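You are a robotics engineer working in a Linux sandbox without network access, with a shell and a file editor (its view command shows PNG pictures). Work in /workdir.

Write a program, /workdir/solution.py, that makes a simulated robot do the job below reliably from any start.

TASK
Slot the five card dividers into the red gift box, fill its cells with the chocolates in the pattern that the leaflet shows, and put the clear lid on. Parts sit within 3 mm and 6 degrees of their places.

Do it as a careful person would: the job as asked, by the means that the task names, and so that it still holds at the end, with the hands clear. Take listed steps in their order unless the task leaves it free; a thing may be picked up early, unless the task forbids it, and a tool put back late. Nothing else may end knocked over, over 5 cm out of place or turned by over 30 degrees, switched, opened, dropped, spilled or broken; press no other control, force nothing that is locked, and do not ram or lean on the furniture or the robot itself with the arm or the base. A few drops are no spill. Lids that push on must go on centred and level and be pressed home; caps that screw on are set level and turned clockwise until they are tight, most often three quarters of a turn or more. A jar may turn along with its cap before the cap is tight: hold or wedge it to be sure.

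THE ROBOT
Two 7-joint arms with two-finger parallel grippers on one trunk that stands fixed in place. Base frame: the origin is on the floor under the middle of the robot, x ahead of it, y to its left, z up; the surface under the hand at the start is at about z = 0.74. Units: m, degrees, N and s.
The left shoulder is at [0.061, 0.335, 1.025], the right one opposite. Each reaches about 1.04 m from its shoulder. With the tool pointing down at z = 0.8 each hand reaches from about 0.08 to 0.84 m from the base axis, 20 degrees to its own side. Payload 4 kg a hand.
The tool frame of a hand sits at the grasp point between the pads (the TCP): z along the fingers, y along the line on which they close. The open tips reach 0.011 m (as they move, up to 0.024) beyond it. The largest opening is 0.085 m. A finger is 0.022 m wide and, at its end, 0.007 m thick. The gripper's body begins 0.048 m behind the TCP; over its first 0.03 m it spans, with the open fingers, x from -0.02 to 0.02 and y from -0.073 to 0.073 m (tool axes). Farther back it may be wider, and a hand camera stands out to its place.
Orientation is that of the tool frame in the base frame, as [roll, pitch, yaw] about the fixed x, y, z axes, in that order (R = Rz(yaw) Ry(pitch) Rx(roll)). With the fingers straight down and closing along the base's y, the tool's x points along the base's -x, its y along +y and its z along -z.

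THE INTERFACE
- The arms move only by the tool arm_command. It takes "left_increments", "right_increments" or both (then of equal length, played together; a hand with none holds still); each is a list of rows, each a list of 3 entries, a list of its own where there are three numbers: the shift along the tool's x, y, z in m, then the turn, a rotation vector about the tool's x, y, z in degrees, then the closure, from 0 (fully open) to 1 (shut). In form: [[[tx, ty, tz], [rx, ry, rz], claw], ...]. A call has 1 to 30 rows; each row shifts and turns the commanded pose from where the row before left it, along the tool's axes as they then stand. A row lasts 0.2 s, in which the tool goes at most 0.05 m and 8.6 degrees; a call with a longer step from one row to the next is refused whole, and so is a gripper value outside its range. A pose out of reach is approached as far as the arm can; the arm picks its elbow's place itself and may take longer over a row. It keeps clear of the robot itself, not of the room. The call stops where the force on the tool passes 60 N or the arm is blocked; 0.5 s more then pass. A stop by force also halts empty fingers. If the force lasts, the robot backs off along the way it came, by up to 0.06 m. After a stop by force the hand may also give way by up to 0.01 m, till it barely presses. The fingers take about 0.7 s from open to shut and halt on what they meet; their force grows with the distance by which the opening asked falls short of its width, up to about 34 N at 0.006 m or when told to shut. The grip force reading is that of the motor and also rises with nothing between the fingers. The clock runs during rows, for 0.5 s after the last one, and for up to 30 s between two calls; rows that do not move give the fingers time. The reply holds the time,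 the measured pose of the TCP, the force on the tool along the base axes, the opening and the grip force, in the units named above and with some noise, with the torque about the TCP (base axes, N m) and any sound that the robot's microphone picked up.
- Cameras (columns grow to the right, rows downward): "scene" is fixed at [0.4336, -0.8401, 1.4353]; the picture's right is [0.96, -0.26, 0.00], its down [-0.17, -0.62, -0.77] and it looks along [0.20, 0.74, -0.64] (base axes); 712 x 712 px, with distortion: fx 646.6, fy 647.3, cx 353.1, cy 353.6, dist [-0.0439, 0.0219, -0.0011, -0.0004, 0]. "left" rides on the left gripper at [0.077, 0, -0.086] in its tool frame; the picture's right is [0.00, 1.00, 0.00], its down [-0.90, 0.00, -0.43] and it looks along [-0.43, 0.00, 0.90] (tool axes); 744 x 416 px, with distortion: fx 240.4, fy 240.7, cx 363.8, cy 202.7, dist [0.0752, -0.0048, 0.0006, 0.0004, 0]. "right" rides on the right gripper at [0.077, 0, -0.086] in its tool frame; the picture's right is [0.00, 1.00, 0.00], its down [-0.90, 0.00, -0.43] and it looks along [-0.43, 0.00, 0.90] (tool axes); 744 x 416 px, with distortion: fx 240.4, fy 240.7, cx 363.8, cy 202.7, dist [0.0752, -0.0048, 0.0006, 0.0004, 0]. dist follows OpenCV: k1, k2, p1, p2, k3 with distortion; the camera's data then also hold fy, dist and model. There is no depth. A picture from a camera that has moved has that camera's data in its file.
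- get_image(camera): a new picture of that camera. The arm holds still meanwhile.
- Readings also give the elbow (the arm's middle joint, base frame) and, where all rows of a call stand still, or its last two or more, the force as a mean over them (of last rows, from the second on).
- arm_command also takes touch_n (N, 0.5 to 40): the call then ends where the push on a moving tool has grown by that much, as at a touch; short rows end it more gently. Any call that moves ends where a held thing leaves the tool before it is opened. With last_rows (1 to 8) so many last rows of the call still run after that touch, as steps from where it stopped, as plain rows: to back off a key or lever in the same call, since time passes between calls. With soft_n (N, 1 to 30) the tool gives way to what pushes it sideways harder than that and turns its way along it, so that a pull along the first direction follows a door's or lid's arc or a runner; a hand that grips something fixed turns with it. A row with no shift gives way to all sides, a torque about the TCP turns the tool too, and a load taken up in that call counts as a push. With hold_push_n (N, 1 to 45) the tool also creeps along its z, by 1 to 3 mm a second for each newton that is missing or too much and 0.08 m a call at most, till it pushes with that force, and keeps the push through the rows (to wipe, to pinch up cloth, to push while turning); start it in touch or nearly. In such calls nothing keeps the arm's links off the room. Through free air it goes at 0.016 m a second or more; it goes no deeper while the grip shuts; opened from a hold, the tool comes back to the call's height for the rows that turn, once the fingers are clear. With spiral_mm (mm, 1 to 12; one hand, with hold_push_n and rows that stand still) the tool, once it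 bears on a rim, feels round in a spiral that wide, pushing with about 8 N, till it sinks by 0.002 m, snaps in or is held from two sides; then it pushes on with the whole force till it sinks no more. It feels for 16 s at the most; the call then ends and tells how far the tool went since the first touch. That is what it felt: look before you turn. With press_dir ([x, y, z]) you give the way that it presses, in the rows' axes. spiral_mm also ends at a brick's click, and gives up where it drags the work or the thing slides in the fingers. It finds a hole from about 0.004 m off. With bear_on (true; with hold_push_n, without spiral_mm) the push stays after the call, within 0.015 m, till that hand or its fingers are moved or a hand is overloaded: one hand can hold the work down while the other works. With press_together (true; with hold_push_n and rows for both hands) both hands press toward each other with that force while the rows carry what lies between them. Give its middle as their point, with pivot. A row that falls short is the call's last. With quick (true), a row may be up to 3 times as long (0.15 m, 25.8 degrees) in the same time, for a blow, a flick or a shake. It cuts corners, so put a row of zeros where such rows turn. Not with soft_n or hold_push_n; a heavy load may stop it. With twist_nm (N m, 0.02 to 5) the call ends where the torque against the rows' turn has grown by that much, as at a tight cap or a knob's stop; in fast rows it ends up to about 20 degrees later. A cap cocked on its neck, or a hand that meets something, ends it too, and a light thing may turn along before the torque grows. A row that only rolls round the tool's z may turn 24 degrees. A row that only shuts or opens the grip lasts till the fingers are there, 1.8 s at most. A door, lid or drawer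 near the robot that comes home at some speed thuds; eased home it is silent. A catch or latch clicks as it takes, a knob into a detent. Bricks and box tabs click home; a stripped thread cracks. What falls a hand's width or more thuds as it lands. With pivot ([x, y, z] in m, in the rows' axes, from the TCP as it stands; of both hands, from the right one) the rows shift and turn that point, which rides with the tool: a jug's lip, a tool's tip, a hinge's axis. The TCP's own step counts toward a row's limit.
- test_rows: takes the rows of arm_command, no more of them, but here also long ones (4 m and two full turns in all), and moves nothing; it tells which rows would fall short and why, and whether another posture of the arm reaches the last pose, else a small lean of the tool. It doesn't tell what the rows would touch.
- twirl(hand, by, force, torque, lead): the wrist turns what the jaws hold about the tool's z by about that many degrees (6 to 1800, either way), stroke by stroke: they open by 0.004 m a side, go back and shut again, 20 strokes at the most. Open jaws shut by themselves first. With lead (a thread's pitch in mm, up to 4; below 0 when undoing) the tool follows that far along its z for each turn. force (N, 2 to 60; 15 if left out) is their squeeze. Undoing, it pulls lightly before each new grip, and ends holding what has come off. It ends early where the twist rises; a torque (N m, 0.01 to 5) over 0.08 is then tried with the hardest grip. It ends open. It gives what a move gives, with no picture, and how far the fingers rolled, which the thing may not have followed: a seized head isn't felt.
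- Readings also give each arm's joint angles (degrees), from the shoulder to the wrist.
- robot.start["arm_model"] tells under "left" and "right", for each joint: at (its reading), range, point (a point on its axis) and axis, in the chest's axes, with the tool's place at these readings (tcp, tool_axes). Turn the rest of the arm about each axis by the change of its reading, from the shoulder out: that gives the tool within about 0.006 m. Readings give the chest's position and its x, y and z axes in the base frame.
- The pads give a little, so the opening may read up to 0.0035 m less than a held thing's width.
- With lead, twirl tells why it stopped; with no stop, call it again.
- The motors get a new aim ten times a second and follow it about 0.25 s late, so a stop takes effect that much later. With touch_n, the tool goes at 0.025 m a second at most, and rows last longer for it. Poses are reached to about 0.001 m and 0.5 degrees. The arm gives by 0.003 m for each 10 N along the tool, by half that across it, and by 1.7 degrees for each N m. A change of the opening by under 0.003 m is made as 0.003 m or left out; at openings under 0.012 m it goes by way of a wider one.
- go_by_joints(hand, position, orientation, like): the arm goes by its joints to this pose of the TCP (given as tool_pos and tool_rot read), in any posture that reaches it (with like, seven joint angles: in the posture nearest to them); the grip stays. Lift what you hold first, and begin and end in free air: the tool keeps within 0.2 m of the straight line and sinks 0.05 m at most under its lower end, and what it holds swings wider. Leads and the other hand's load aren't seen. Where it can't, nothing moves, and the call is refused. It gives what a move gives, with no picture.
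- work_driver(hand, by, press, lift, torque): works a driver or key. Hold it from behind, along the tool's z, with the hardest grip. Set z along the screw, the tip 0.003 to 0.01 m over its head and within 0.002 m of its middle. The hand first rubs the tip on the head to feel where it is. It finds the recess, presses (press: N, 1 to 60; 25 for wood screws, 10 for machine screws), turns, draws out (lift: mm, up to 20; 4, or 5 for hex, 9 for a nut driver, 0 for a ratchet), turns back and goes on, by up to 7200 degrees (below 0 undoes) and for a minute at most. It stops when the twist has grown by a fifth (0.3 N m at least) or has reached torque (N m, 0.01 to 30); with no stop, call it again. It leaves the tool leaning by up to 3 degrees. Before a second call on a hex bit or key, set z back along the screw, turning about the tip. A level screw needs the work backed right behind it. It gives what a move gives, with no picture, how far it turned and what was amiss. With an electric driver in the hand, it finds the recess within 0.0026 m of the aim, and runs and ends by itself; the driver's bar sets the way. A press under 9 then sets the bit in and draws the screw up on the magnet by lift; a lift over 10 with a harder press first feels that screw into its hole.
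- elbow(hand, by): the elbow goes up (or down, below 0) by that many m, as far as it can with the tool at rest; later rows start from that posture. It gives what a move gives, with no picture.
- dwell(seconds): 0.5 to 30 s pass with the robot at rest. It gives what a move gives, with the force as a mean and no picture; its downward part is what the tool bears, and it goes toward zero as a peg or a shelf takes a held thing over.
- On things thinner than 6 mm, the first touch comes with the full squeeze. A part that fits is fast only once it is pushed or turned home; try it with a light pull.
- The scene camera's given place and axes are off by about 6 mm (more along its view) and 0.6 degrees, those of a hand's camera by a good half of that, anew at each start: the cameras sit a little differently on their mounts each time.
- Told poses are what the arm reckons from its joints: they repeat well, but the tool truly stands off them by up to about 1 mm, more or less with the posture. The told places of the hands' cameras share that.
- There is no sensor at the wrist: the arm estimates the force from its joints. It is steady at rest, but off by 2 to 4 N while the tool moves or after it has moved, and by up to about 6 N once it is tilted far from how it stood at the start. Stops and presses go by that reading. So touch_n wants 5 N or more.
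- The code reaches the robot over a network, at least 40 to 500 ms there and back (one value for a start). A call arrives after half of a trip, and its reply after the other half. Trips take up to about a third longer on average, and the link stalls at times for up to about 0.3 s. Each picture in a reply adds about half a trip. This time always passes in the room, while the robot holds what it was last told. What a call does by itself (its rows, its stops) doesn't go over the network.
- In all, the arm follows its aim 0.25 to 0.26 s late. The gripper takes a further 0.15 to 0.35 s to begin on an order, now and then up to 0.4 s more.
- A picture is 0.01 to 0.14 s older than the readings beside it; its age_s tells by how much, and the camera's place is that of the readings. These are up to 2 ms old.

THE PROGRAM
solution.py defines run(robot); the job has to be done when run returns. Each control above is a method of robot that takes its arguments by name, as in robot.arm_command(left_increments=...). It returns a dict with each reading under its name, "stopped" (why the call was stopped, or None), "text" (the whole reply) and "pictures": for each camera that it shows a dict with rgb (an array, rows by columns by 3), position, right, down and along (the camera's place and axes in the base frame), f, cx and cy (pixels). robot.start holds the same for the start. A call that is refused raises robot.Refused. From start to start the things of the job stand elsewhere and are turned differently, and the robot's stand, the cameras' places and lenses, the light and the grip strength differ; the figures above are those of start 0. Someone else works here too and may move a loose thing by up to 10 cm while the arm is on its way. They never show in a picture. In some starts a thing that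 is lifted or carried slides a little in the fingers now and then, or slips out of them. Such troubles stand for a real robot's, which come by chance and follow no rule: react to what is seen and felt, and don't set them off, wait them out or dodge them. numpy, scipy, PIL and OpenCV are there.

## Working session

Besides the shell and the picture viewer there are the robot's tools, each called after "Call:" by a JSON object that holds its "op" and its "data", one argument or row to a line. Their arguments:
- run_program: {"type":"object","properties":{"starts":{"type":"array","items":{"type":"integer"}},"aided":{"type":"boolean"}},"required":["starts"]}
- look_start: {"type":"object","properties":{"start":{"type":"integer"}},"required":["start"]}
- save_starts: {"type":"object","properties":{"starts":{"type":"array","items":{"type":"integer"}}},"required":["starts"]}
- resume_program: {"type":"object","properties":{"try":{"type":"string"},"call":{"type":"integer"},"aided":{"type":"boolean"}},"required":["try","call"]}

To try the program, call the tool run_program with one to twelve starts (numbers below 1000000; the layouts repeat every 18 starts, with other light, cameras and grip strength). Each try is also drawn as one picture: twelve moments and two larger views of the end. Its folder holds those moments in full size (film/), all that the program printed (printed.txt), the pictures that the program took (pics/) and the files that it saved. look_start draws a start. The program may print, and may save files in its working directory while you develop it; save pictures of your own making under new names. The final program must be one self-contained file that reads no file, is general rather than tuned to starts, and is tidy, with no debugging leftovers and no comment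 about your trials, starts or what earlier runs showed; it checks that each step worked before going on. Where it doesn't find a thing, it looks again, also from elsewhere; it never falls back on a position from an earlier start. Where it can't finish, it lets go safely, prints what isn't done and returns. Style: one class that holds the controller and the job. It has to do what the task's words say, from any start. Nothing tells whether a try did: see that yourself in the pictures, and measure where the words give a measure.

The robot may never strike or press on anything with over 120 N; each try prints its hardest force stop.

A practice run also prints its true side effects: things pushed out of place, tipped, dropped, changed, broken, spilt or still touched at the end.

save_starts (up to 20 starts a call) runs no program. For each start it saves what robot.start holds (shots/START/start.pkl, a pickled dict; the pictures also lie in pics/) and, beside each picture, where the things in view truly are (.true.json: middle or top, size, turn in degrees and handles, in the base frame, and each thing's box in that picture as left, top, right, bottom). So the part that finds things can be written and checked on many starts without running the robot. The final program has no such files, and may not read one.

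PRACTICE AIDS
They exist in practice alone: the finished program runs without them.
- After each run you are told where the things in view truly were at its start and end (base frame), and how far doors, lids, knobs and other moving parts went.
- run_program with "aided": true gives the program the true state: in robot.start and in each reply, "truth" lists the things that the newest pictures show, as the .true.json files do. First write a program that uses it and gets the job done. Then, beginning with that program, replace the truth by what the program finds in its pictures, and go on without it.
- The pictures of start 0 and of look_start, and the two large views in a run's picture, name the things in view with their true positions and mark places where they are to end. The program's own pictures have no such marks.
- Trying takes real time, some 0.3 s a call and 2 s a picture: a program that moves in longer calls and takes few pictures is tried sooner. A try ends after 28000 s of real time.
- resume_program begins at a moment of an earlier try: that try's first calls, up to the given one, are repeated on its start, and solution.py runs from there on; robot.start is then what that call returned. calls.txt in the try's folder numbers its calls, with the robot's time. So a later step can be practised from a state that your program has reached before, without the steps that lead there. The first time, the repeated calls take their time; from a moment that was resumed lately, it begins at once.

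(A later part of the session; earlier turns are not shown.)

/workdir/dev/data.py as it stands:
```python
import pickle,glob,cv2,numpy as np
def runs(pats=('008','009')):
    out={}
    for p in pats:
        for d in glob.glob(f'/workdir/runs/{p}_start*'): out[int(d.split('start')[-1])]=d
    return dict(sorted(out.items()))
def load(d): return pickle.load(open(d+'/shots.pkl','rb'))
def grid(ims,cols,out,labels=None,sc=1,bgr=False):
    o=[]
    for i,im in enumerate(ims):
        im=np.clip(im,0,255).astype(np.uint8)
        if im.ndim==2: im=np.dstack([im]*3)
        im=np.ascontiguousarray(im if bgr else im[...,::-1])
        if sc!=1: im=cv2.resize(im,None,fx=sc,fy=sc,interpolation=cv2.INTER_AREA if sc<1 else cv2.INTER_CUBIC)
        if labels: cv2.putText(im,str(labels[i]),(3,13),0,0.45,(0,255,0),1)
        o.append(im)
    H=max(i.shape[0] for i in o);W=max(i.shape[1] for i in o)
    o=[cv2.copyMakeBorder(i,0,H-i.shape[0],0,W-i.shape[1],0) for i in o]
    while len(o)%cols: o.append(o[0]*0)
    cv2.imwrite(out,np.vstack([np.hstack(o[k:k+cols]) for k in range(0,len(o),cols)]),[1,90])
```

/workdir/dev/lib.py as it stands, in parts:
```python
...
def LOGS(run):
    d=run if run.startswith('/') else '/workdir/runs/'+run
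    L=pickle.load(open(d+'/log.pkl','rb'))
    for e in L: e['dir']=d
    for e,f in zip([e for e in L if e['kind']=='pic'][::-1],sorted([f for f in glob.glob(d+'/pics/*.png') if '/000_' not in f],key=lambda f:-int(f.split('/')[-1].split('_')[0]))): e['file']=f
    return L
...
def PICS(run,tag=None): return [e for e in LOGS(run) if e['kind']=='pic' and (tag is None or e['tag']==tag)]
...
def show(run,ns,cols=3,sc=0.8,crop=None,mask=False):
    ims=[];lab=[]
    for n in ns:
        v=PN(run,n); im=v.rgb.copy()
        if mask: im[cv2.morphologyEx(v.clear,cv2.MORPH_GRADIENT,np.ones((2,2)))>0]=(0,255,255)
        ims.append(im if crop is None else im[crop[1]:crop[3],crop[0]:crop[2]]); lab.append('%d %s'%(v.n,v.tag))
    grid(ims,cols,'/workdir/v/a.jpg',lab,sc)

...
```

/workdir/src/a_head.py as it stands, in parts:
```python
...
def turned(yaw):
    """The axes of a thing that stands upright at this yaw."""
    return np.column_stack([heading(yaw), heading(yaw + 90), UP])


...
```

View /workdir/v/a.jpg

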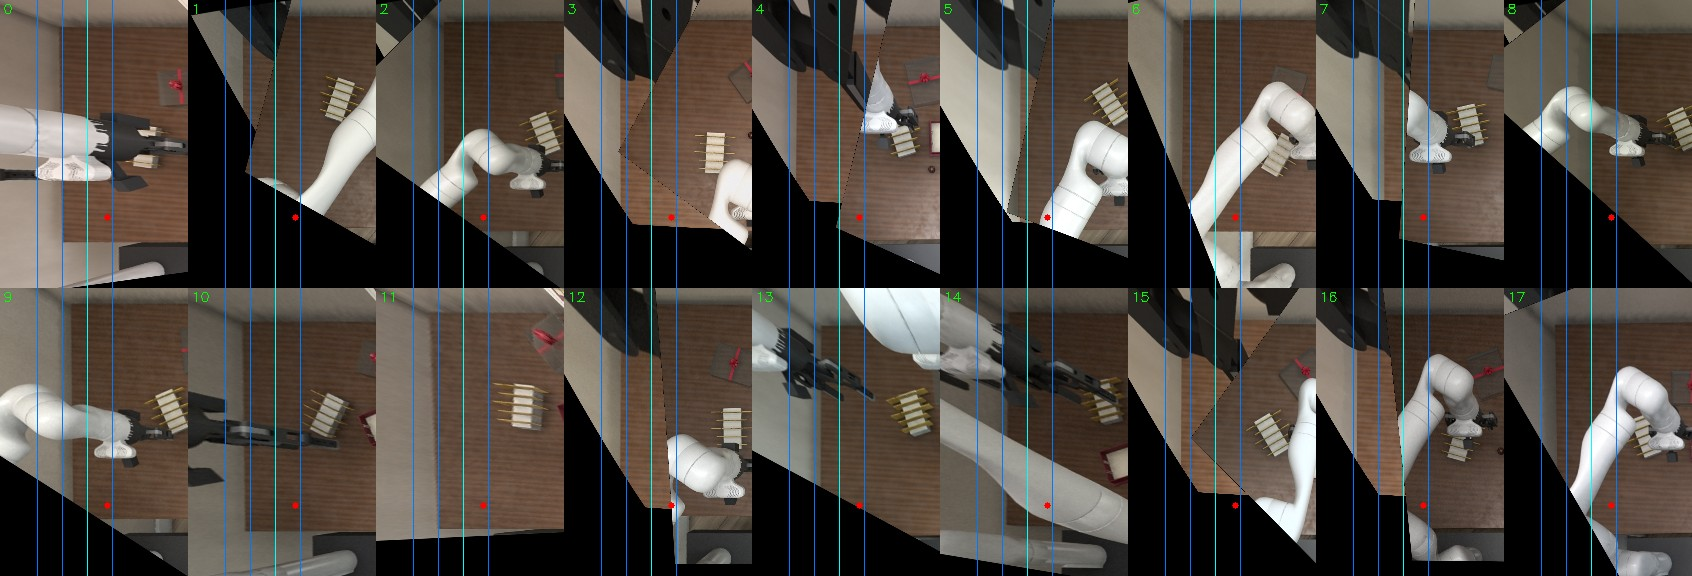

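```bash
cd /workdir; tail -42 runs/029_start77/notes.txt | cut -c1-170; echo; tail -22 runs/029_start81/notes.txt | cut -c1-170; cat src/e_bars.py
```

```text
390 held short divider [-0.522, -0.519, 0.0, 0.424] True 3.7
392 seat short divider -0.911 [-1.8, 0.1, 3.2]
394 pressed short divider -0.911 [-0.9, -0.3, -0.5]
398 after short divider [-0.65, 0.513, 0.0, -0.017] True 2.1
401 lying short divider [763.0, 280.8, 764.0, 123.3] True 3.0
409 bite short divider 2.4 [0.8, 0.3, 0.8, 123.3, 0.0]
411 STOPPED INJECTED: the held thing left the tool
415 after short divider [-17.0, 4.2, 0.0, 3.2] True 11.5
422 rough [676.0, 230.0, 124.0] 0.612
429 stray short divider [678.9, 225.1, 755.0] [-0.558, 0.83, 0.007] [0.825, 0.554, 0.111] 0.94 [5.1, 64.4]
436 edge height 0.021 [0.7, 0.2, 0.8, 123.9, 0.0] False
438 edges 15.9 18.1
446 meeting [0.516, -0.019, 0.939, 0.711] [-6.7, 60.5, -13.5, 111.7, -88.6, 78.3, -98.5] [0.4219, 0.3781, 1.233]
451 bite short divider 2.4 [0.5, -0.0, 1.0, -179.3, 0.0]
465 held short divider [9.2, 11.8, 0.0, -2.1] False -60.5
469 held short divider [7.6, 8.6, 0.0, -0.8] False -48.4
476 held short divider [19.2, 18.4, 0.0, -0.5] True -38.0
483 held short divider None None None
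489 seat short divider 18.3 [0.4, 0.8, 1.4]
493 seat short divider 18.2 [-0.5, 0.3, -0.7]
497 seat short divider 18.4 [0.5, 0.0, 0.8]
500 held short divider None None None
502 seat short divider 18.3 [-0.5, 0.3, 0.0]
506 seat short divider 18.1 [-0.5, 0.0, 0.2]
510 seat short divider 18.5 [0.2, 0.5, -0.1]
515 held short divider None None None
521 seat short divider 17.8 [0.2, -0.1, 0.5]
525 seat short divider 17.8 [-0.6, 0.2, 1.1]
529 seat short divider 18.1 [0.0, 0.3, 2.2]
530 FAILED Traceback (most recent call last):
  File "solution.py", line 1634, in run
    if RESUME: globals()['job'] = JOB[0]; exec(RESUME, globals())
                                          ~~~~^^^^^^^^^^^^^^^^^^^
  File "<string>", line 4, in <module>
  File "solution.py", line 1298, in fit_bar
    self.put_back(bar, hold)
    ~~~~~~~~~~~~~^^^^^^^^^^^
  File "solution.py", line 1265, in put_back
    raise RuntimeError(f'the {bar.name} could be neither fitted nor put back')
RuntimeError: the short divider could be neither fitted nor put back

530 END t=783 cpu=21

346 pressed short divider 0.802 [1.3, 1.6, 1.5]
350 after short divider [1.018, 0.46, 0.0, 0.081] True 1.9
352 lying short divider [627.5, 230.6, 764.0, 113.0] True 3.4
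354 lying short divider [627.7, 229.9, 764.0, 113.0] True 2.4
359 bite short divider 2.5 [0.6, 0.2, 0.8, 293.0, 0.0]
366 held short divider [0.072, -0.897, 0.0, 0.057] True 3.5
368 seat short divider -1.4 [-0.1, -0.1, 2.6]
370 pressed short divider -1.3 [0.0, -1.0, 0.9]
374 after short divider [0.925, 0.088, 0.0, -0.068] True 1.9
376 lying short divider None None None
378 lying short divider [685.4, 254.6, 764.0, 113.1] True 2.8
384 bite short divider 2.5 [0.7, 0.3, 0.8, 113.1, 0.0]
386 STOPPED INJECTED: the held thing left the tool
391 after short divider None None None
398 rough [668.0, 172.0, 92.0] 0.754
404 stray short divider [665.0, 175.9, 756.4] [-0.114, 0.981, 0.154] [0.123, -0.14, 0.982] 0.784 [9.5, 15.3]
410 bite short divider 2.5 [0.7, 0.2, 0.8, 276.6, 0.0]
416 held short divider [-0.12, -1.293, 0.0, -0.193] True 6.3
419 seat short divider 5.6 [0.3, 0.7, 1.5]
421 pressed short divider 5.6 [0.7, 0.1, 1.6]
425 after short divider [1.8, 0.7, 0.0, -0.2] True 1.0
426 END t=659 cpu=16
# ---------------------------------------------------------------- dividers and the lid's ribbon

# A bar's top and seat are the heights of its top where it lies ready and where it belongs;
# the fingertips go to bite below its top, opened to the first of its jaws.
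CARD = dict(colour='yellow', hue=(0, 1, -1), width=0.002, depth=0.016,
            top=0.024, seat=0.020, bite=0.007, jaws=(0.014, 0.002), stand_off=0.06, press=5)
LONG = SimpleNamespace(name='long divider', length=0.158, notches=(-0.04, 0, 0.04), notches_up=True, **CARD)
SHORT = SimpleNamespace(name='short divider', length=0.118, notches=(-0.02, 0.02), notches_up=False, **CARD)
RIBBON = SimpleNamespace(name='lid', length=0.131, colour='pink', hue=(1, -1, 0), width=0.0105, depth=0.0,
                         top=0.031, seat=0.035, bite=-0.002, jaws=(0.055, 0.032), stand_off=0.08, press=15)
SLOTS = [(LONG, (0, y, 0)) for y in (0.02, -0.02)] + [(SHORT, (x, 0, 90)) for x in (0, 0.04, -0.04)]
LID_SIZE = np.array([0.0655, 0.0855])


def rough_bars(views, bar):
    """The poses of the long, narrow patches of this bar's colour and length, the likeliest first."""
    found = []
    for view in views:
        plan = plan_of([view], bar.colour, TABLE + bar.top - bar.depth / 3)[0]
        patches = cv2.morphologyEx(np.uint8(plan > 0.4), cv2.MORPH_CLOSE, np.ones((4, 4)))
        _, labels, stats, _ = cv2.connectedComponentsWithStats(patches)
        for label in 1 + np.flatnonzero(stats[1:, cv2.CC_STAT_AREA] > 50):
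            places = PLAN[labels == label]
            axes = np.linalg.svd(places - places.mean(0), full_matrices=False)[2]
            spread = places @ axes.T
            length, width = np.ptp(spread, axis=0)
            if abs(length - bar.length) < 0.018 and width < 0.02 + 3 * bar.width:
                middle = [(spread[:, 0].min() + spread[:, 0].max()) / 2, spread[:, 1].mean()] @ axes
                pose = np.array([*middle, TABLE + bar.top, yaw_of(axes[0])])
                found.append((unit(pose[:3] - view.eye)[2] + 10 * abs(length - bar.length), *pose))
    return [np.array(pose) for _, *pose in sorted(found)]


def trace_bar(view, bar, pose, reach):
    """The pose and excess length of the bar whose top is level with this pose and within reach of it."""
    step = 0.0004
    along = np.arange(-bar.length / 2 - 0.03, bar.length / 2 + 0.03, step)
    for reach in (reach, 0.002, 0.002):
        across = lattice(reach + bar.width / 2 + 0.001, step, np.eye(1))[:, 0]
        grid = np.dstack([*np.meshgrid(along, across), np.zeros((len(across), len(along)))])
        rgb, clear = colours_at(view, in_box(pose, grid))
        strip = rgb @ PURPLE * (-1 if bar.colour == 'yellow' else 1)
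        strip = cv2.blur(strip - np.maximum(strip[:2].mean(0), strip[-2:].mean(0)), (3, 1))
        peak, in_sight = strip.max(0), clear.min(0) > 0.9
        used = (peak > max(12, np.percentile([0, *peak[in_sight]], 80) / 2.5)) & in_sight
        if used.sum() * step < 0.2 * bar.length:
            return None
        weights = np.maximum(strip - peak / 2, 0)[:, used]
        middles = across @ weights / weights.sum(0)
        offset, slope = least_squares(lambda x: x[0] + x[1] * along[used] - middles, [np.median(middles), 0],
                                      loss='cauchy', f_scale=0.0005).x
        pose = np.append(in_box(pose, [0, offset, 0]), pose[3] + np.degrees(slope))

    core = abs(across) < bar.width / 2
    lit = strip[core].mean(0) > np.median(peak[used]) / 3
    lit = np.flatnonzero(cv2.morphologyEx(np.uint8(lit), cv2.MORPH_OPEN, np.ones(15)))
    if len(lit) == 0:
        return None
    rise = np.gradient(gaussian_filter1d(np.log(rgb[core].mean(0) + 20) @ bar.hue, 1.0))
    ends, free = np.zeros(2), np.zeros(2, bool)
    for side, (end, out) in enumerate(((lit[0], -1), (lit[-1], 1))):
        near = np.clip(end + out * np.arange(-16, 6), 0, len(along) - 1)
        fall = np.maximum(-out * rise[near], 0) + 1e-9
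        fall = np.maximum(fall - 0.6 * fall.max(), 0) * (abs(near - near[fall.argmax()]) < 5)
        ends[side], free[side] = np.average(along[near], weights=fall), clear[len(across) // 2, near[-1]] > 0.9
    eye = (view.eye - pose[:3]) @ turned(pose[3])
    if not free.any():
        return None
    ends += 0.6 * np.clip(ends - eye[0], [0, -1], [1, 0]) * bar.depth / eye[2]    # an end that shows its face
    weights = free / np.hypot(ends - eye[0], eye[2]) ** 3
    middle = np.average(ends + [bar.length / 2, -bar.length / 2], weights=weights)
    return SimpleNamespace(pose=np.append(in_box(pose, [middle, 0, 0]), pose[3]), whole=free.all(),
                           excess=np.ptp(ends) - bar.length)


def rough_strays(views, bar, near):
    """Yields the poses of the patches near a place that may be this divider, however it lies."""
    def stencil(along, across):
        beside, in_line = along < bar.length / 2 - 0.004, across < 0.006
        return (share(beside & in_line) - share(beside & (abs(across - 0.014) < 0.003)) / 2
                - share(in_line & (abs(along - bar.length / 2 - 0.012) < 0.004)) / 2)

    plan = plan_of(views, 'card', TABLE + 0.015)[0]
    plan *= ramp(np.linalg.norm(PLAN - near[:2], axis=-1), 0.5, 0.07)
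    for _ in range(3):
        (x, y, yaw), score = best_match(plan, stencil)
        note('rough', np.array([x * 1e3, y * 1e3, yaw]), score)
        if score < 0.1:
            return
        pose = np.array([x, y, TABLE + 0.015, yaw])
        yield pose
        plan[beyond(pose, [bar.length / 2, 0.008], PLAN) < 0] = 0


def fit_stray(views, bar, pose):
    """A divider near this pose, from several pictures: its middle, its line and the way to its top edge."""
    images = [(2 * likeness(view.rgb, 'card') - 1) * view.clear for view in views]
    stations, strands = np.linspace(-0.495, 0.495, 32) * bar.length, np.linspace(-0.85, 0.85, 7)

    def placed(x):
        return in_box(pose, x[:3].T), Rotation.from_euler('xyz', x[3:].T + [0, 0, pose[3]], degrees=True).as_matrix()

    def cover(x):
        """For each trial pose: the card less the background inside its outlines, and their whole area."""
        middles, axes = placed(x)
        lines, score, area = middles[:, None] + stations[:, None] * axes[:, None, :, 0], 0, 0
        for view, image in zip(views, images):
            aside = np.cross(axes[..., 0], middles - view.eye)
            half = abs(np.einsum('ni,nij->nj', unit(aside), axes)) @ [[0], [bar.width / 2], [bar.depth / 2]]
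            points = lines[:, :, None] + strands[:, None] * (half * unit(aside))[:, None, None]
            areas = half * np.linalg.norm(aside, axis=1)[:, None] / np.linalg.norm(lines - view.eye, axis=2) ** 3
            score, area = score + np.sum(areas * sample(image, project(view, points)).mean(2), 1), area + areas.sum(1)
        return score, area

    bounds = [(-0.03, 0.03), (-0.02, 0.02), (-0.016, 0.03), (-110, 110), (-20, 20), (-12, 12)]
    best = differential_evolution(lambda x: -cover(x)[0], bounds, strategy='rand1bin', maxiter=200, popsize=20,
                                  tol=1e-3, mutation=0.6, recombination=0.9, seed=0, polish=False,
                                  vectorized=True, updating='deferred').x
    middle, axes = placed(best)
    along, edge = axes[:, 0], axes[:, 2] * np.sign(axes[2, 2])
    stretches = middle + np.add.outer(bar.notches, np.arange(-14, 15) * 0.0004)[..., None] * along
    dips = [np.median([np.ptp(colours_at(view, stretches + 0.005 * side)[0] @ PURPLE, axis=1) for view in views])
            for side in (edge, -edge)]
    top = edge if edge[2] > 0.9 or (dips[0] > 1.5 * dips[1]) == bar.notches_up else -edge
    middle -= UP * (0.0025 + 0.002 * edge[2])    # blur makes it look nearer than it is
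    note('stray', bar.name, middle * 1e3, along, top, np.divide(*cover(best[:, None]))[0], np.array(dips))
    return SimpleNamespace(middle=middle, along=along, top=top) if np.divide(*cover(best[:, None])) > 0.25 else None
```

```bash
cd /workdir/dev; python -c "
from lib import *
show('029_start77',[425,427,465,476,483,515],2,0.9)
for e in PICS('029_start77'):
    if 420<e['n']<480: print(e['n'],e['tag'],[(t['centre'],t['yaw'],t['tilt'],t['foot_top_z']) for t in e['truth'] if 'short' in t['name'] and (t['tilt']>3 or t['centre'][2]>0.76)])
for e in LOGS('029_start77'):
    if 436<=e['n']<=466 and e['kind']=='arm':
        r=e['reading']; print(e['n'],np.round(r['left_tool_pos'],3),np.round(r['left_tool_rot']),r['left_opening'],'|',np.round(r['right_tool_pos'],3),np.round(r['right_tool_rot']),r['right_opening'],r['t'])
"
```

```text
422 survey [([0.678, 0.227, 0.755], -56.0, 90, [0.754, 0.756]), ([0.491, 0.118, 0.769], -131.0, 1, [0.759, 0.778])]
425 take_stray [([0.678, 0.227, 0.755], -56.0, 90, [0.754, 0.756]), ([0.491, 0.118, 0.769], -131.0, 1, [0.759, 0.778])]
427 take_stray [([0.678, 0.227, 0.755], -56.0, 90, [0.754, 0.756]), ([0.491, 0.118, 0.769], -131.0, 1, [0.759, 0.778])]
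429 take_stray [([0.678, 0.227, 0.755], -56.0, 90, [0.754, 0.756]), ([0.491, 0.118, 0.769], -131.0, 1, [0.759, 0.778])]
465 line_up [([0.481, 0.114, 0.782], -134.0, 3, [0.771, 0.793]), ([0.492, 0.118, 0.769], -131.0, 2, [0.759, 0.778])]
469 line_up [([0.473, 0.104, 0.782], -133.0, 3, [0.771, 0.793]), ([0.492, 0.118, 0.769], -131.0, 1, [0.759, 0.778])]
476 line_up [([0.465, 0.094, 0.782], -132.0, 3, [0.771, 0.792]), ([0.492, 0.118, 0.769], -131.0, 1, [0.759, 0.778])]
436 [0.704 0.187 0.773] [180.  -0. -56.] 0.0236 | [ 0.28  -0.52   1.021] [-180.    0.  -20.] 0.0853 668.8
437 [0.704 0.187 0.773] [180.  -0. -56.] 0.0176 | [ 0.28  -0.52   1.021] [-180.    0.  -20.] 0.0853 670.0
438 [0.704 0.187 0.773] [180.  -0. -56.] 0.0159 | [ 0.28  -0.52   1.021] [-180.    0.  -20.] 0.0853 671.3
439 [0.703 0.188 0.839] [180.  -0. -56.] 0.0159 | [ 0.28  -0.52   1.021] [-180.    0.  -20.] 0.0853 672.7
440 [ 0.472 -0.001  0.929] [180.   0.   0.] 0.0159 | [ 0.28  -0.52   1.021] [-180.    0.  -20.] 0.0853 675.4
441 [ 0.47  -0.001  0.93 ] [90.  0.  0.] 0.0159 | [ 0.28  -0.52   1.021] [-180.    0.  -20.] 0.0853 679.2
442 [ 0.47  -0.001  0.93 ] [90.  0.  0.] 0.0159 | [ 0.28  -0.52   1.021] [-180.    0.  -20.] 0.0853 680.0
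443 [ 0.471 -0.     0.93 ] [ -26.   90. -116.] 0.0159 | [ 0.28  -0.52   1.021] [-180.    0.  -20.] 0.0853 683.0
444 [ 0.471 -0.     0.93 ] [160.  90.  70.] 0.0159 | [ 0.28  -0.52   1.021] [-180.    0.  -20.] 0.0853 683.8
445 [ 0.47  -0.001  0.93 ] [ -90.    0. -180.] 0.0159 | [ 0.28  -0.52   1.021] [-180.    0.  -20.] 0.0853 686.8
446 [ 0.47  -0.001  0.93 ] [ -90.    0. -180.] 0.0159 | [ 0.28  -0.52   1.021] [-180.    0.  -20.] 0.0853 687.6
447 [ 0.47  -0.001  0.93 ] [ -90.    0. -180.] 0.0159 | [ 0.279 -0.52   1.021] [-180.    0.  -20.] 0.03 689.7
448 [ 0.471 -0.001  0.93 ] [ -90.    0. -180.] 0.0159 | [ 0.515 -0.02   0.982] [180.  -0.   1.] 0.03 693.7
449 [ 0.471 -0.001  0.93 ] [ -90.    0. -180.] 0.0159 | [ 0.515 -0.019  0.98 ] [180.   0.   1.] 0.03 695.2
450 [ 0.471 -0.001  0.93 ] [ -90.    0. -180.] 0.0159 | [ 0.516 -0.018  0.956] [180.   0.   1.] 0.03 697.2
451 [ 0.471 -0.001  0.93 ] [ -90.    0. -180.] 0.0159 | [ 0.516 -0.018  0.956] [180.   0.   1.] 0.0024 698.9
452 [ 0.471 -0.001  0.93 ] [ -90.    0. -180.] 0.0348 | [ 0.516 -0.018  0.956] [180.   0.   1.] 0.0024 700.0
453 [0.47 0.18 0.93] [ -90.   -0. -180.] 0.0348 | [ 0.516 -0.018  0.956] [180.   0.   1.] 0.0024 701.5
454 [0.471 0.18  0.929] [ 17.  90. -73.] 0.0348 | [ 0.515 -0.019  0.956] [180.   0.   1.] 0.0024 704.5
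455 [0.471 0.179 0.93 ] [ -11.   90. -101.] 0.0348 | [ 0.515 -0.018  0.956] [180.   0.   1.] 0.0024 705.3
456 [0.47  0.179 0.93 ] [90.  0.  0.] 0.0348 | [ 0.515 -0.018  0.956] [180.   0.   1.] 0.0024 708.3
457 [0.471 0.179 0.93 ] [90.  0. -0.] 0.0348 | [ 0.516 -0.018  0.956] [180.   0.   1.] 0.0024 709.1
458 [0.471 0.18  0.93 ] [180.  -0.   0.] 0.0348 | [ 0.515 -0.018  0.956] [180.   0.   1.] 0.0024 712.1
459 [0.471 0.18  0.93 ] [180.   0.   0.] 0.0348 | [ 0.516 -0.018  0.956] [-180.    0.    1.] 0.0024 712.9
460 [0.28  0.519 1.022] [-180.    0.   20.] 0.0348 | [ 0.515 -0.018  0.956] [-180.    0.    1.] 0.0024 716.0
461 [0.28  0.518 1.022] [-180.    0.   20.] 0.0348 | [0.48  0.113 0.839] [180.   0.  46.] 0.0024 717.8
462 [0.28  0.518 1.022] [-180.    0.   20.] 0.0348 | [0.478 0.112 0.808] [180.   0.  46.] 0.0024 718.6
463 [0.28  0.518 1.022] [-180.    0.   20.] 0.0348 | [0.48  0.113 0.808] [-180.    0.   46.] 0.0024 719.4
464 [0.28  0.518 1.022] [-180.    0.   20.] 0.0348 | [0.479 0.113 0.807] [180.   0.  46.] 0.0024 720.2
466 [0.28  0.518 1.022] [-180.    0.   20.] 0.0348 | [0.48  0.112 0.84 ] [180.   0.  46.] 0.0024 721.5
```

View /workdir/v/a.jpg

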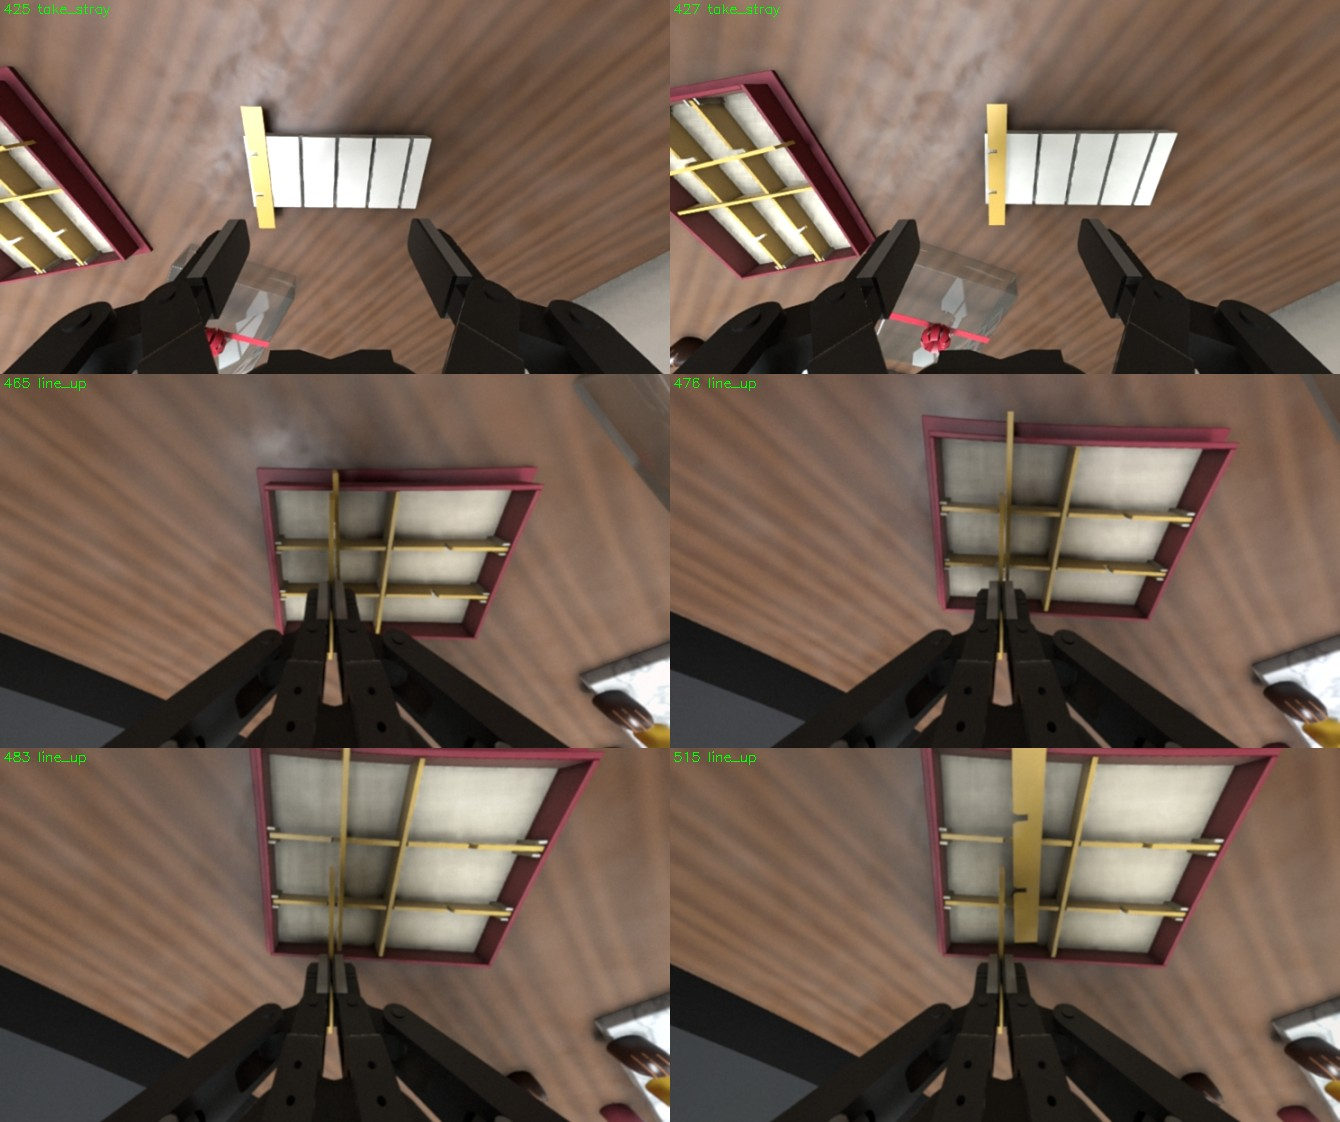

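```bash
cd /workdir/dev; python -c "
from lib import *
show('029_start81',[400,402,404,416,423,425],2,0.9)
for e in PICS('029_start81'):
    if 390<e['n']<480: print(e['n'],e['tag'],[(t['centre'],t['yaw'],t['tilt'],t['foot_top_z']) for t in e['truth'] if 'short' in t['name'] and (t['tilt']>1 or t['centre'][2]>0.753) or 'box' in t['name']])
for e in LOGS('029_start81'):
    if 404<=e['n']<=466 and e['kind']=='arm':
        r=e['reading']; print(e['n'],np.round(r['left_tool_pos'],4),np.round(r['left_tool_rot']),r['left_opening'],r['left_ft_force'],(r['stopped'] or '')[:50])
"
```

```text
391 bar_in_place [([0.588, 0.028, 0.751], -21.0, 0, [0.74, 0.762]), ([0.666, 0.176, 0.757], -83.0, 9, [0.74, 0.774])]
394 survey [([0.588, 0.028, 0.751], -21.0, 0, [0.74, 0.762]), ([0.666, 0.176, 0.757], -83.0, 9, [0.74, 0.774])]
396 survey [([0.588, 0.028, 0.751], -21.0, 0, [0.74, 0.762]), ([0.666, 0.176, 0.757], -83.0, 9, [0.74, 0.774])]
398 survey [([0.588, 0.028, 0.751], -21.0, 0, [0.74, 0.762]), ([0.666, 0.176, 0.757], -83.0, 9, [0.74, 0.774])]
400 take_stray [([0.588, 0.028, 0.751], -21.0, 0, [0.74, 0.762]), ([0.666, 0.176, 0.757], -83.0, 9, [0.74, 0.774])]
402 take_stray [([0.588, 0.028, 0.751], -21.0, 0, [0.74, 0.762]), ([0.666, 0.176, 0.757], -83.0, 9, [0.74, 0.774])]
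404 take_stray [([0.588, 0.028, 0.751], -21.0, 0, [0.74, 0.762]), ([0.666, 0.176, 0.757], -83.0, 9, [0.74, 0.774])]
416 line_up [([0.588, 0.028, 0.751], -21.0, 0, [0.74, 0.762]), ([0.624, 0.012, 0.783], -112.0, 1, [0.775, 0.791])]
425 bar_in_place [([0.588, 0.028, 0.751], -21.0, 0, [0.74, 0.762]), ([0.627, 0.013, 0.752], -111.0, 8, [0.744, 0.76])]
405 [0.7278 0.1741 0.8575] [-180.   -0.  -88.] 0.0171 [-0.7, 1.3, 1.2] 
406 [0.6657 0.1746 0.8395] [180.  -0.  97.] 0.0171 [0.6, 0.6, 0.8] 
407 [0.6649 0.1762 0.8059] [180.   0.  97.] 0.0171 [0.3, -0.2, 0.2] 
408 [0.6658 0.1753 0.8064] [-180.   -0.   97.] 0.0171 [0.6, 0.3, 0.4] 
409 [0.6658 0.1748 0.7813] [-180.    0.   97.] 0.0171 [1.1, 0.3, 1.4] 
410 [0.6658 0.1748 0.7812] [-180.    0.   97.] 0.0025 [1.2, 0.4, 1.4] 
411 [0.6652 0.175  0.8399] [-180.   -0.   97.] 0.0025 [0.8, 0.0, 0.0] 
412 [0.6253 0.014  0.8405] [180.   9.  68.] 0.0025 [1.7, -0.1, 0.6] 
413 [0.625  0.014  0.8082] [-180.    9.   69.] 0.0025 [0.7, 0.0, 2.1] 
414 [0.6244 0.0158 0.8055] [-180.    9.   68.] 0.0025 [0.2, -0.3, 1.1] 
415 [0.6248 0.0143 0.8069] [180.   9.  68.] 0.0025 [0.4, 0.9, 0.1] 
417 [0.6248 0.0153 0.8075] [-180.    9.   69.] 0.0025 [0.7, -0.4, 0.5] 
418 [0.6248 0.0164 0.7835] [-180.    9.   69.] 0.0025 [0.7, 0.8, 2.3] stopped in row 9 (left hand): the force on the too
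419 [0.625  0.0164 0.7835] [-180.    9.   69.] 0.0025 [0.3, 0.7, 1.5] stopped in row 3 (left hand): the force on the too
420 [0.625  0.0164 0.7835] [-180.    9.   69.] 0.0025 [0.6, 0.5, 1.7] stopped in row 5 (left hand): the force on the too
421 [0.625  0.0164 0.7835] [-180.    9.   69.] 0.0025 [0.7, 0.1, 1.6] stopped in row 5 (left hand): the force on the too
422 [0.625  0.0164 0.7834] [-180.    9.   69.] 0.014 [0.9, -0.1, 1.0] 
423 [0.6247 0.0162 0.8402] [-180.    9.   69.] 0.014 [-0.3, -1.1, 0.2] 
424 [0.6248 0.0163 0.8398] [-180.    9.   69.] 0.0851 [-0.2, -0.8, 0.2] 
426 [0.2767 0.5201 1.0183] [180.   0.  20.] 0.0851 [0.4, -0.9, 0.8] 
```

View /workdir/v/a.jpg

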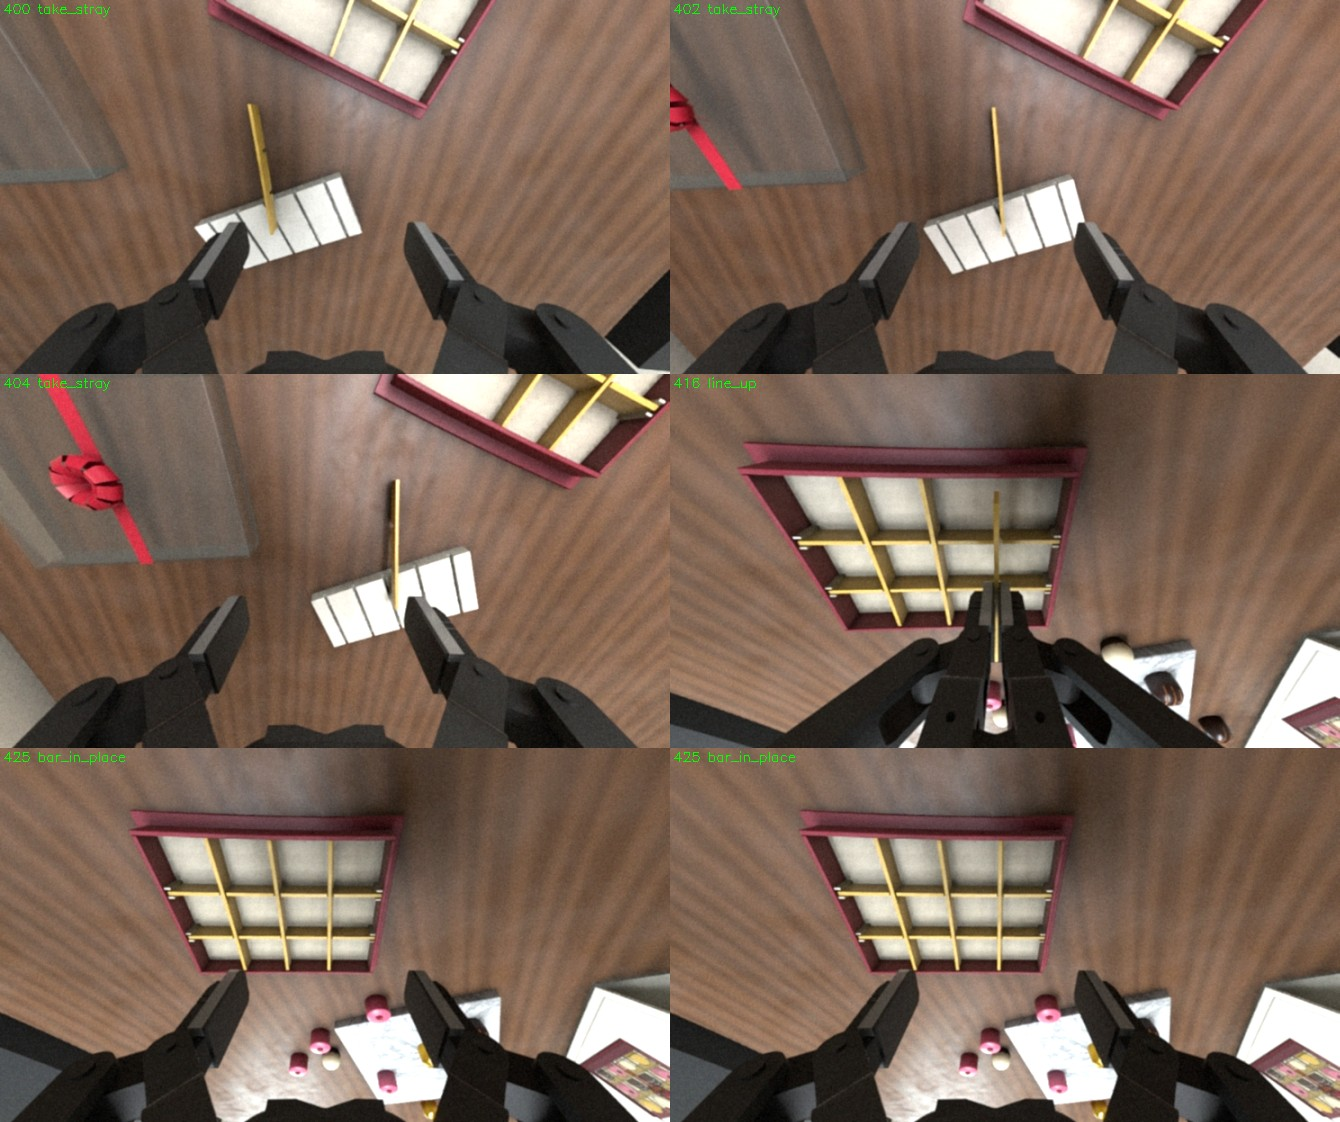

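```bash
cd /workdir/dev; cat > t54.py <<'EOF'
from lib import *
import os
for d in sorted(glob.glob('/workdir/runs/02[0-9]_start*')):
    if not os.path.exists(d+'/log.pkl'): continue
    L=pickle.load(open(d+'/log.pkl','rb'))
    P=[e for e in L if e['kind']=='pic' and e['truth'] and sum('divider' in t['name'] and t['centre'][2]<0.7535 for t in e['truth'])==5]
    if not P: continue
    out=[]
    for e in (P[0],P[-1]):
        b=[t for t in e['truth'] if 'box' in t['name']][0]; B=turned(b['yaw'])
        out.append([(t['name'][0],t['tilt'],*np.round((np.array(t['centre'])-b['centre'])@B*1e3)[:2].astype(int).tolist()) for t in e['truth'] if 'divider' in t['name']])
    print(os.path.basename(d),[o[1] for o in out[0]],out[1])
EOF
python t54.py
```

```text
020_start0 [0, 0, 0, 4, 3] [('l', 0, 1, -20), ('l', 0, 0, 20), ('s', 0, 40, 0), ('s', 0, -40, 1), ('s', 0, 1, 0)]
020_start1 [0, 0, 2, 1, 0] [('l', 0, 0, -21), ('l', 0, 1, 20), ('s', 2, 0, 0), ('s', 1, 41, 0), ('s', 0, -40, 0)]
020_start13 [0, 0, 3, 3, 0] [('l', 0, -1, 20), ('l', 0, 0, -20), ('s', 0, -1, 0), ('s', 6, -41, 0), ('s', 0, 40, 0)]
020_start2 [0, 0, 5, 5, 0] [('l', 0, 0, -21), ('l', 0, -1, 20), ('s', 0, 40, 0), ('s', 0, 0, 0), ('s', 3, -40, 0)]
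023_start40 [0, 0, 4, 4, 0] [('l', 0, 0, 21), ('l', 0, 0, -20), ('s', 3, -40, 1), ('s', 3, 0, 1), ('s', 0, 40, 0)]
023_start44 [0, 0, 3, 3, 0] [('l', 0, -1, 20), ('l', 0, 0, -20), ('s', 3, 0, 0), ('s', 4, -40, 0), ('s', 1, 40, 0)]
023_start47 [0, 0, 7, 1, 0] [('l', 0, 0, -19), ('l', 0, 0, 20), ('s', 7, 40, 1), ('s', 1, 0, 0), ('s', 0, -40, 1)]
023_start49 [0, 0, 1, 0, 1] [('l', 0, -1, -20), ('l', 0, -1, 21), ('s', 0, 0, 0), ('s', 0, 39, 0), ('s', 1, -41, 0)]
023_start50 [0, 0, 1, 3, 0] [('l', 0, -1, -20), ('l', 0, 0, 20), ('s', 0, 0, 1), ('s', 3, 40, 1), ('s', 0, -41, 0)]
026_start55 [0, 0, 0, 3, 0] [('l', 0, 0, -21), ('l', 0, 0, 21), ('s', 0, 0, 0), ('s', 3, 40, 0), ('s', 0, -41, -1)]
026_start56 [0, 0, 0, 0, 0] [('l', 0, 0, -20), ('l', 0, 0, 20), ('s', 0, 40, 0), ('s', 0, 0, 0), ('s', 0, -41, 0)]
026_start57 [0, 0, 0, 0, 2] [('l', 0, 0, -21), ('l', 0, 0, 20), ('s', 0, 40, -1), ('s', 0, 0, -1), ('s', 2, -40, 0)]
026_start59 [0, 0, 0, 5, 0] [('l', 0, 1, -21), ('l', 0, 1, 21), ('s', 0, 1, 1), ('s', 5, 41, 0), ('s', 0, -40, -1)]
026_start60 [0, 0, 0, 2, 0] [('l', 0, 0, -20), ('l', 0, 0, 20), ('s', 0, 40, 0), ('s', 1, -40, 0), ('s', 0, 0, 0)]
026_start61 [0, 0, 5, 0, 0] [('l', 0, -1, -20), ('l', 0, -1, 20), ('s', 5, -1, 0), ('s', 0, 40, 0), ('s', 0, -41, 0)]
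026_start63 [0, 0, 3, 0, 0] [('l', 0, 0, 20), ('l', 0, 0, -20), ('s', 3, -40, -1), ('s', 0, 0, 0), ('s', 0, 40, -1)]
026_start66 [0, 0, 0, 4, 2] [('l', 0, -1, 20), ('l', 0, 0, -20), ('s', 0, 40, 0), ('s', 4, 0, 0), ('s', 2, -41, 0)]
026_start69 [0, 0, 0, 0, 0] [('l', 0, 0, -20), ('l', 0, -1, 20), ('s', 0, 0, 0), ('s', 0, 40, 0), ('s', 0, -41, 0)]
026_start70 [0, 0, 4, 0, 0] [('l', 0, -1, -20), ('l', 0, 0, 21), ('s', 4, -41, 1), ('s', 0, 40, 0), ('s', 0, 0, 0)]
026_start71 [0, 0, 0, 1, 0] [('l', 0, 0, -20), ('l', 0, 0, 20), ('s', 0, 40, 0), ('s', 1, 0, 0), ('s', 0, -40, 1)]
027_start72 [0, 0, 0, 2, 4] [('l', 0, 0, -20), ('l', 0, -1, 20), ('s', 0, 40, 0), ('s', 2, 0, 0), ('s', 4, -40, 0)]
027_start73 [0, 0, 0, 0, 0] [('l', 0, 1, -20), ('l', 0, 1, 20), ('s', 0, 1, 1), ('s', 0, 41, 1), ('s', 0, -40, 1)]
029_start74 [0, 0, 0, 0, 2] [('l', 0, 1, -20), ('l', 0, 1, 20), ('s', 0, 1, 0), ('s', 0, -39, 0), ('s', 2, 41, 0)]
029_start75 [0, 0, 0, 1, 0] [('l', 0, -1, -20), ('l', 0, 0, 20), ('s', 0, 40, 0), ('s', 1, 0, 0), ('s', 0, -41, 0)]
029_start78 [0, 0, 0, 1, 0] [('l', 0, -1, -20), ('l', 0, 0, 20), ('s', 0, 40, 0), ('s', 1, -41, 0), ('s', 0, -1, 0)]
029_start79 [0, 0, 4, 0, 0] [('l', 0, 0, -20), ('l', 0, 0, 20), ('s', 1, 1, 0), ('s', 0, 41, 0), ('s', 0, -40, 0)]
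029_start80 [0, 0, 0, 2, 90] [('l', 0, 1, 20), ('l', 0, 0, -20), ('s', 0, -40, 0), ('s', 0, 0, 0), ('s', 0, 41, -1)]
029_start81 [0, 0, 0, 0, 8] [('l', 0, 1, 20), ('l', 0, 1, -20), ('s', 0, 1, -1), ('s', 0, -40, 0), ('s', 8, 42, 0)]
029_start82 [0, 0, 0, 0, 0] [('l', 0, 0, -20), ('l', 0, 1, 20), ('s', 0, 42, 1), ('s', 0, 0, 1), ('s', 0, -40, 1)]
```

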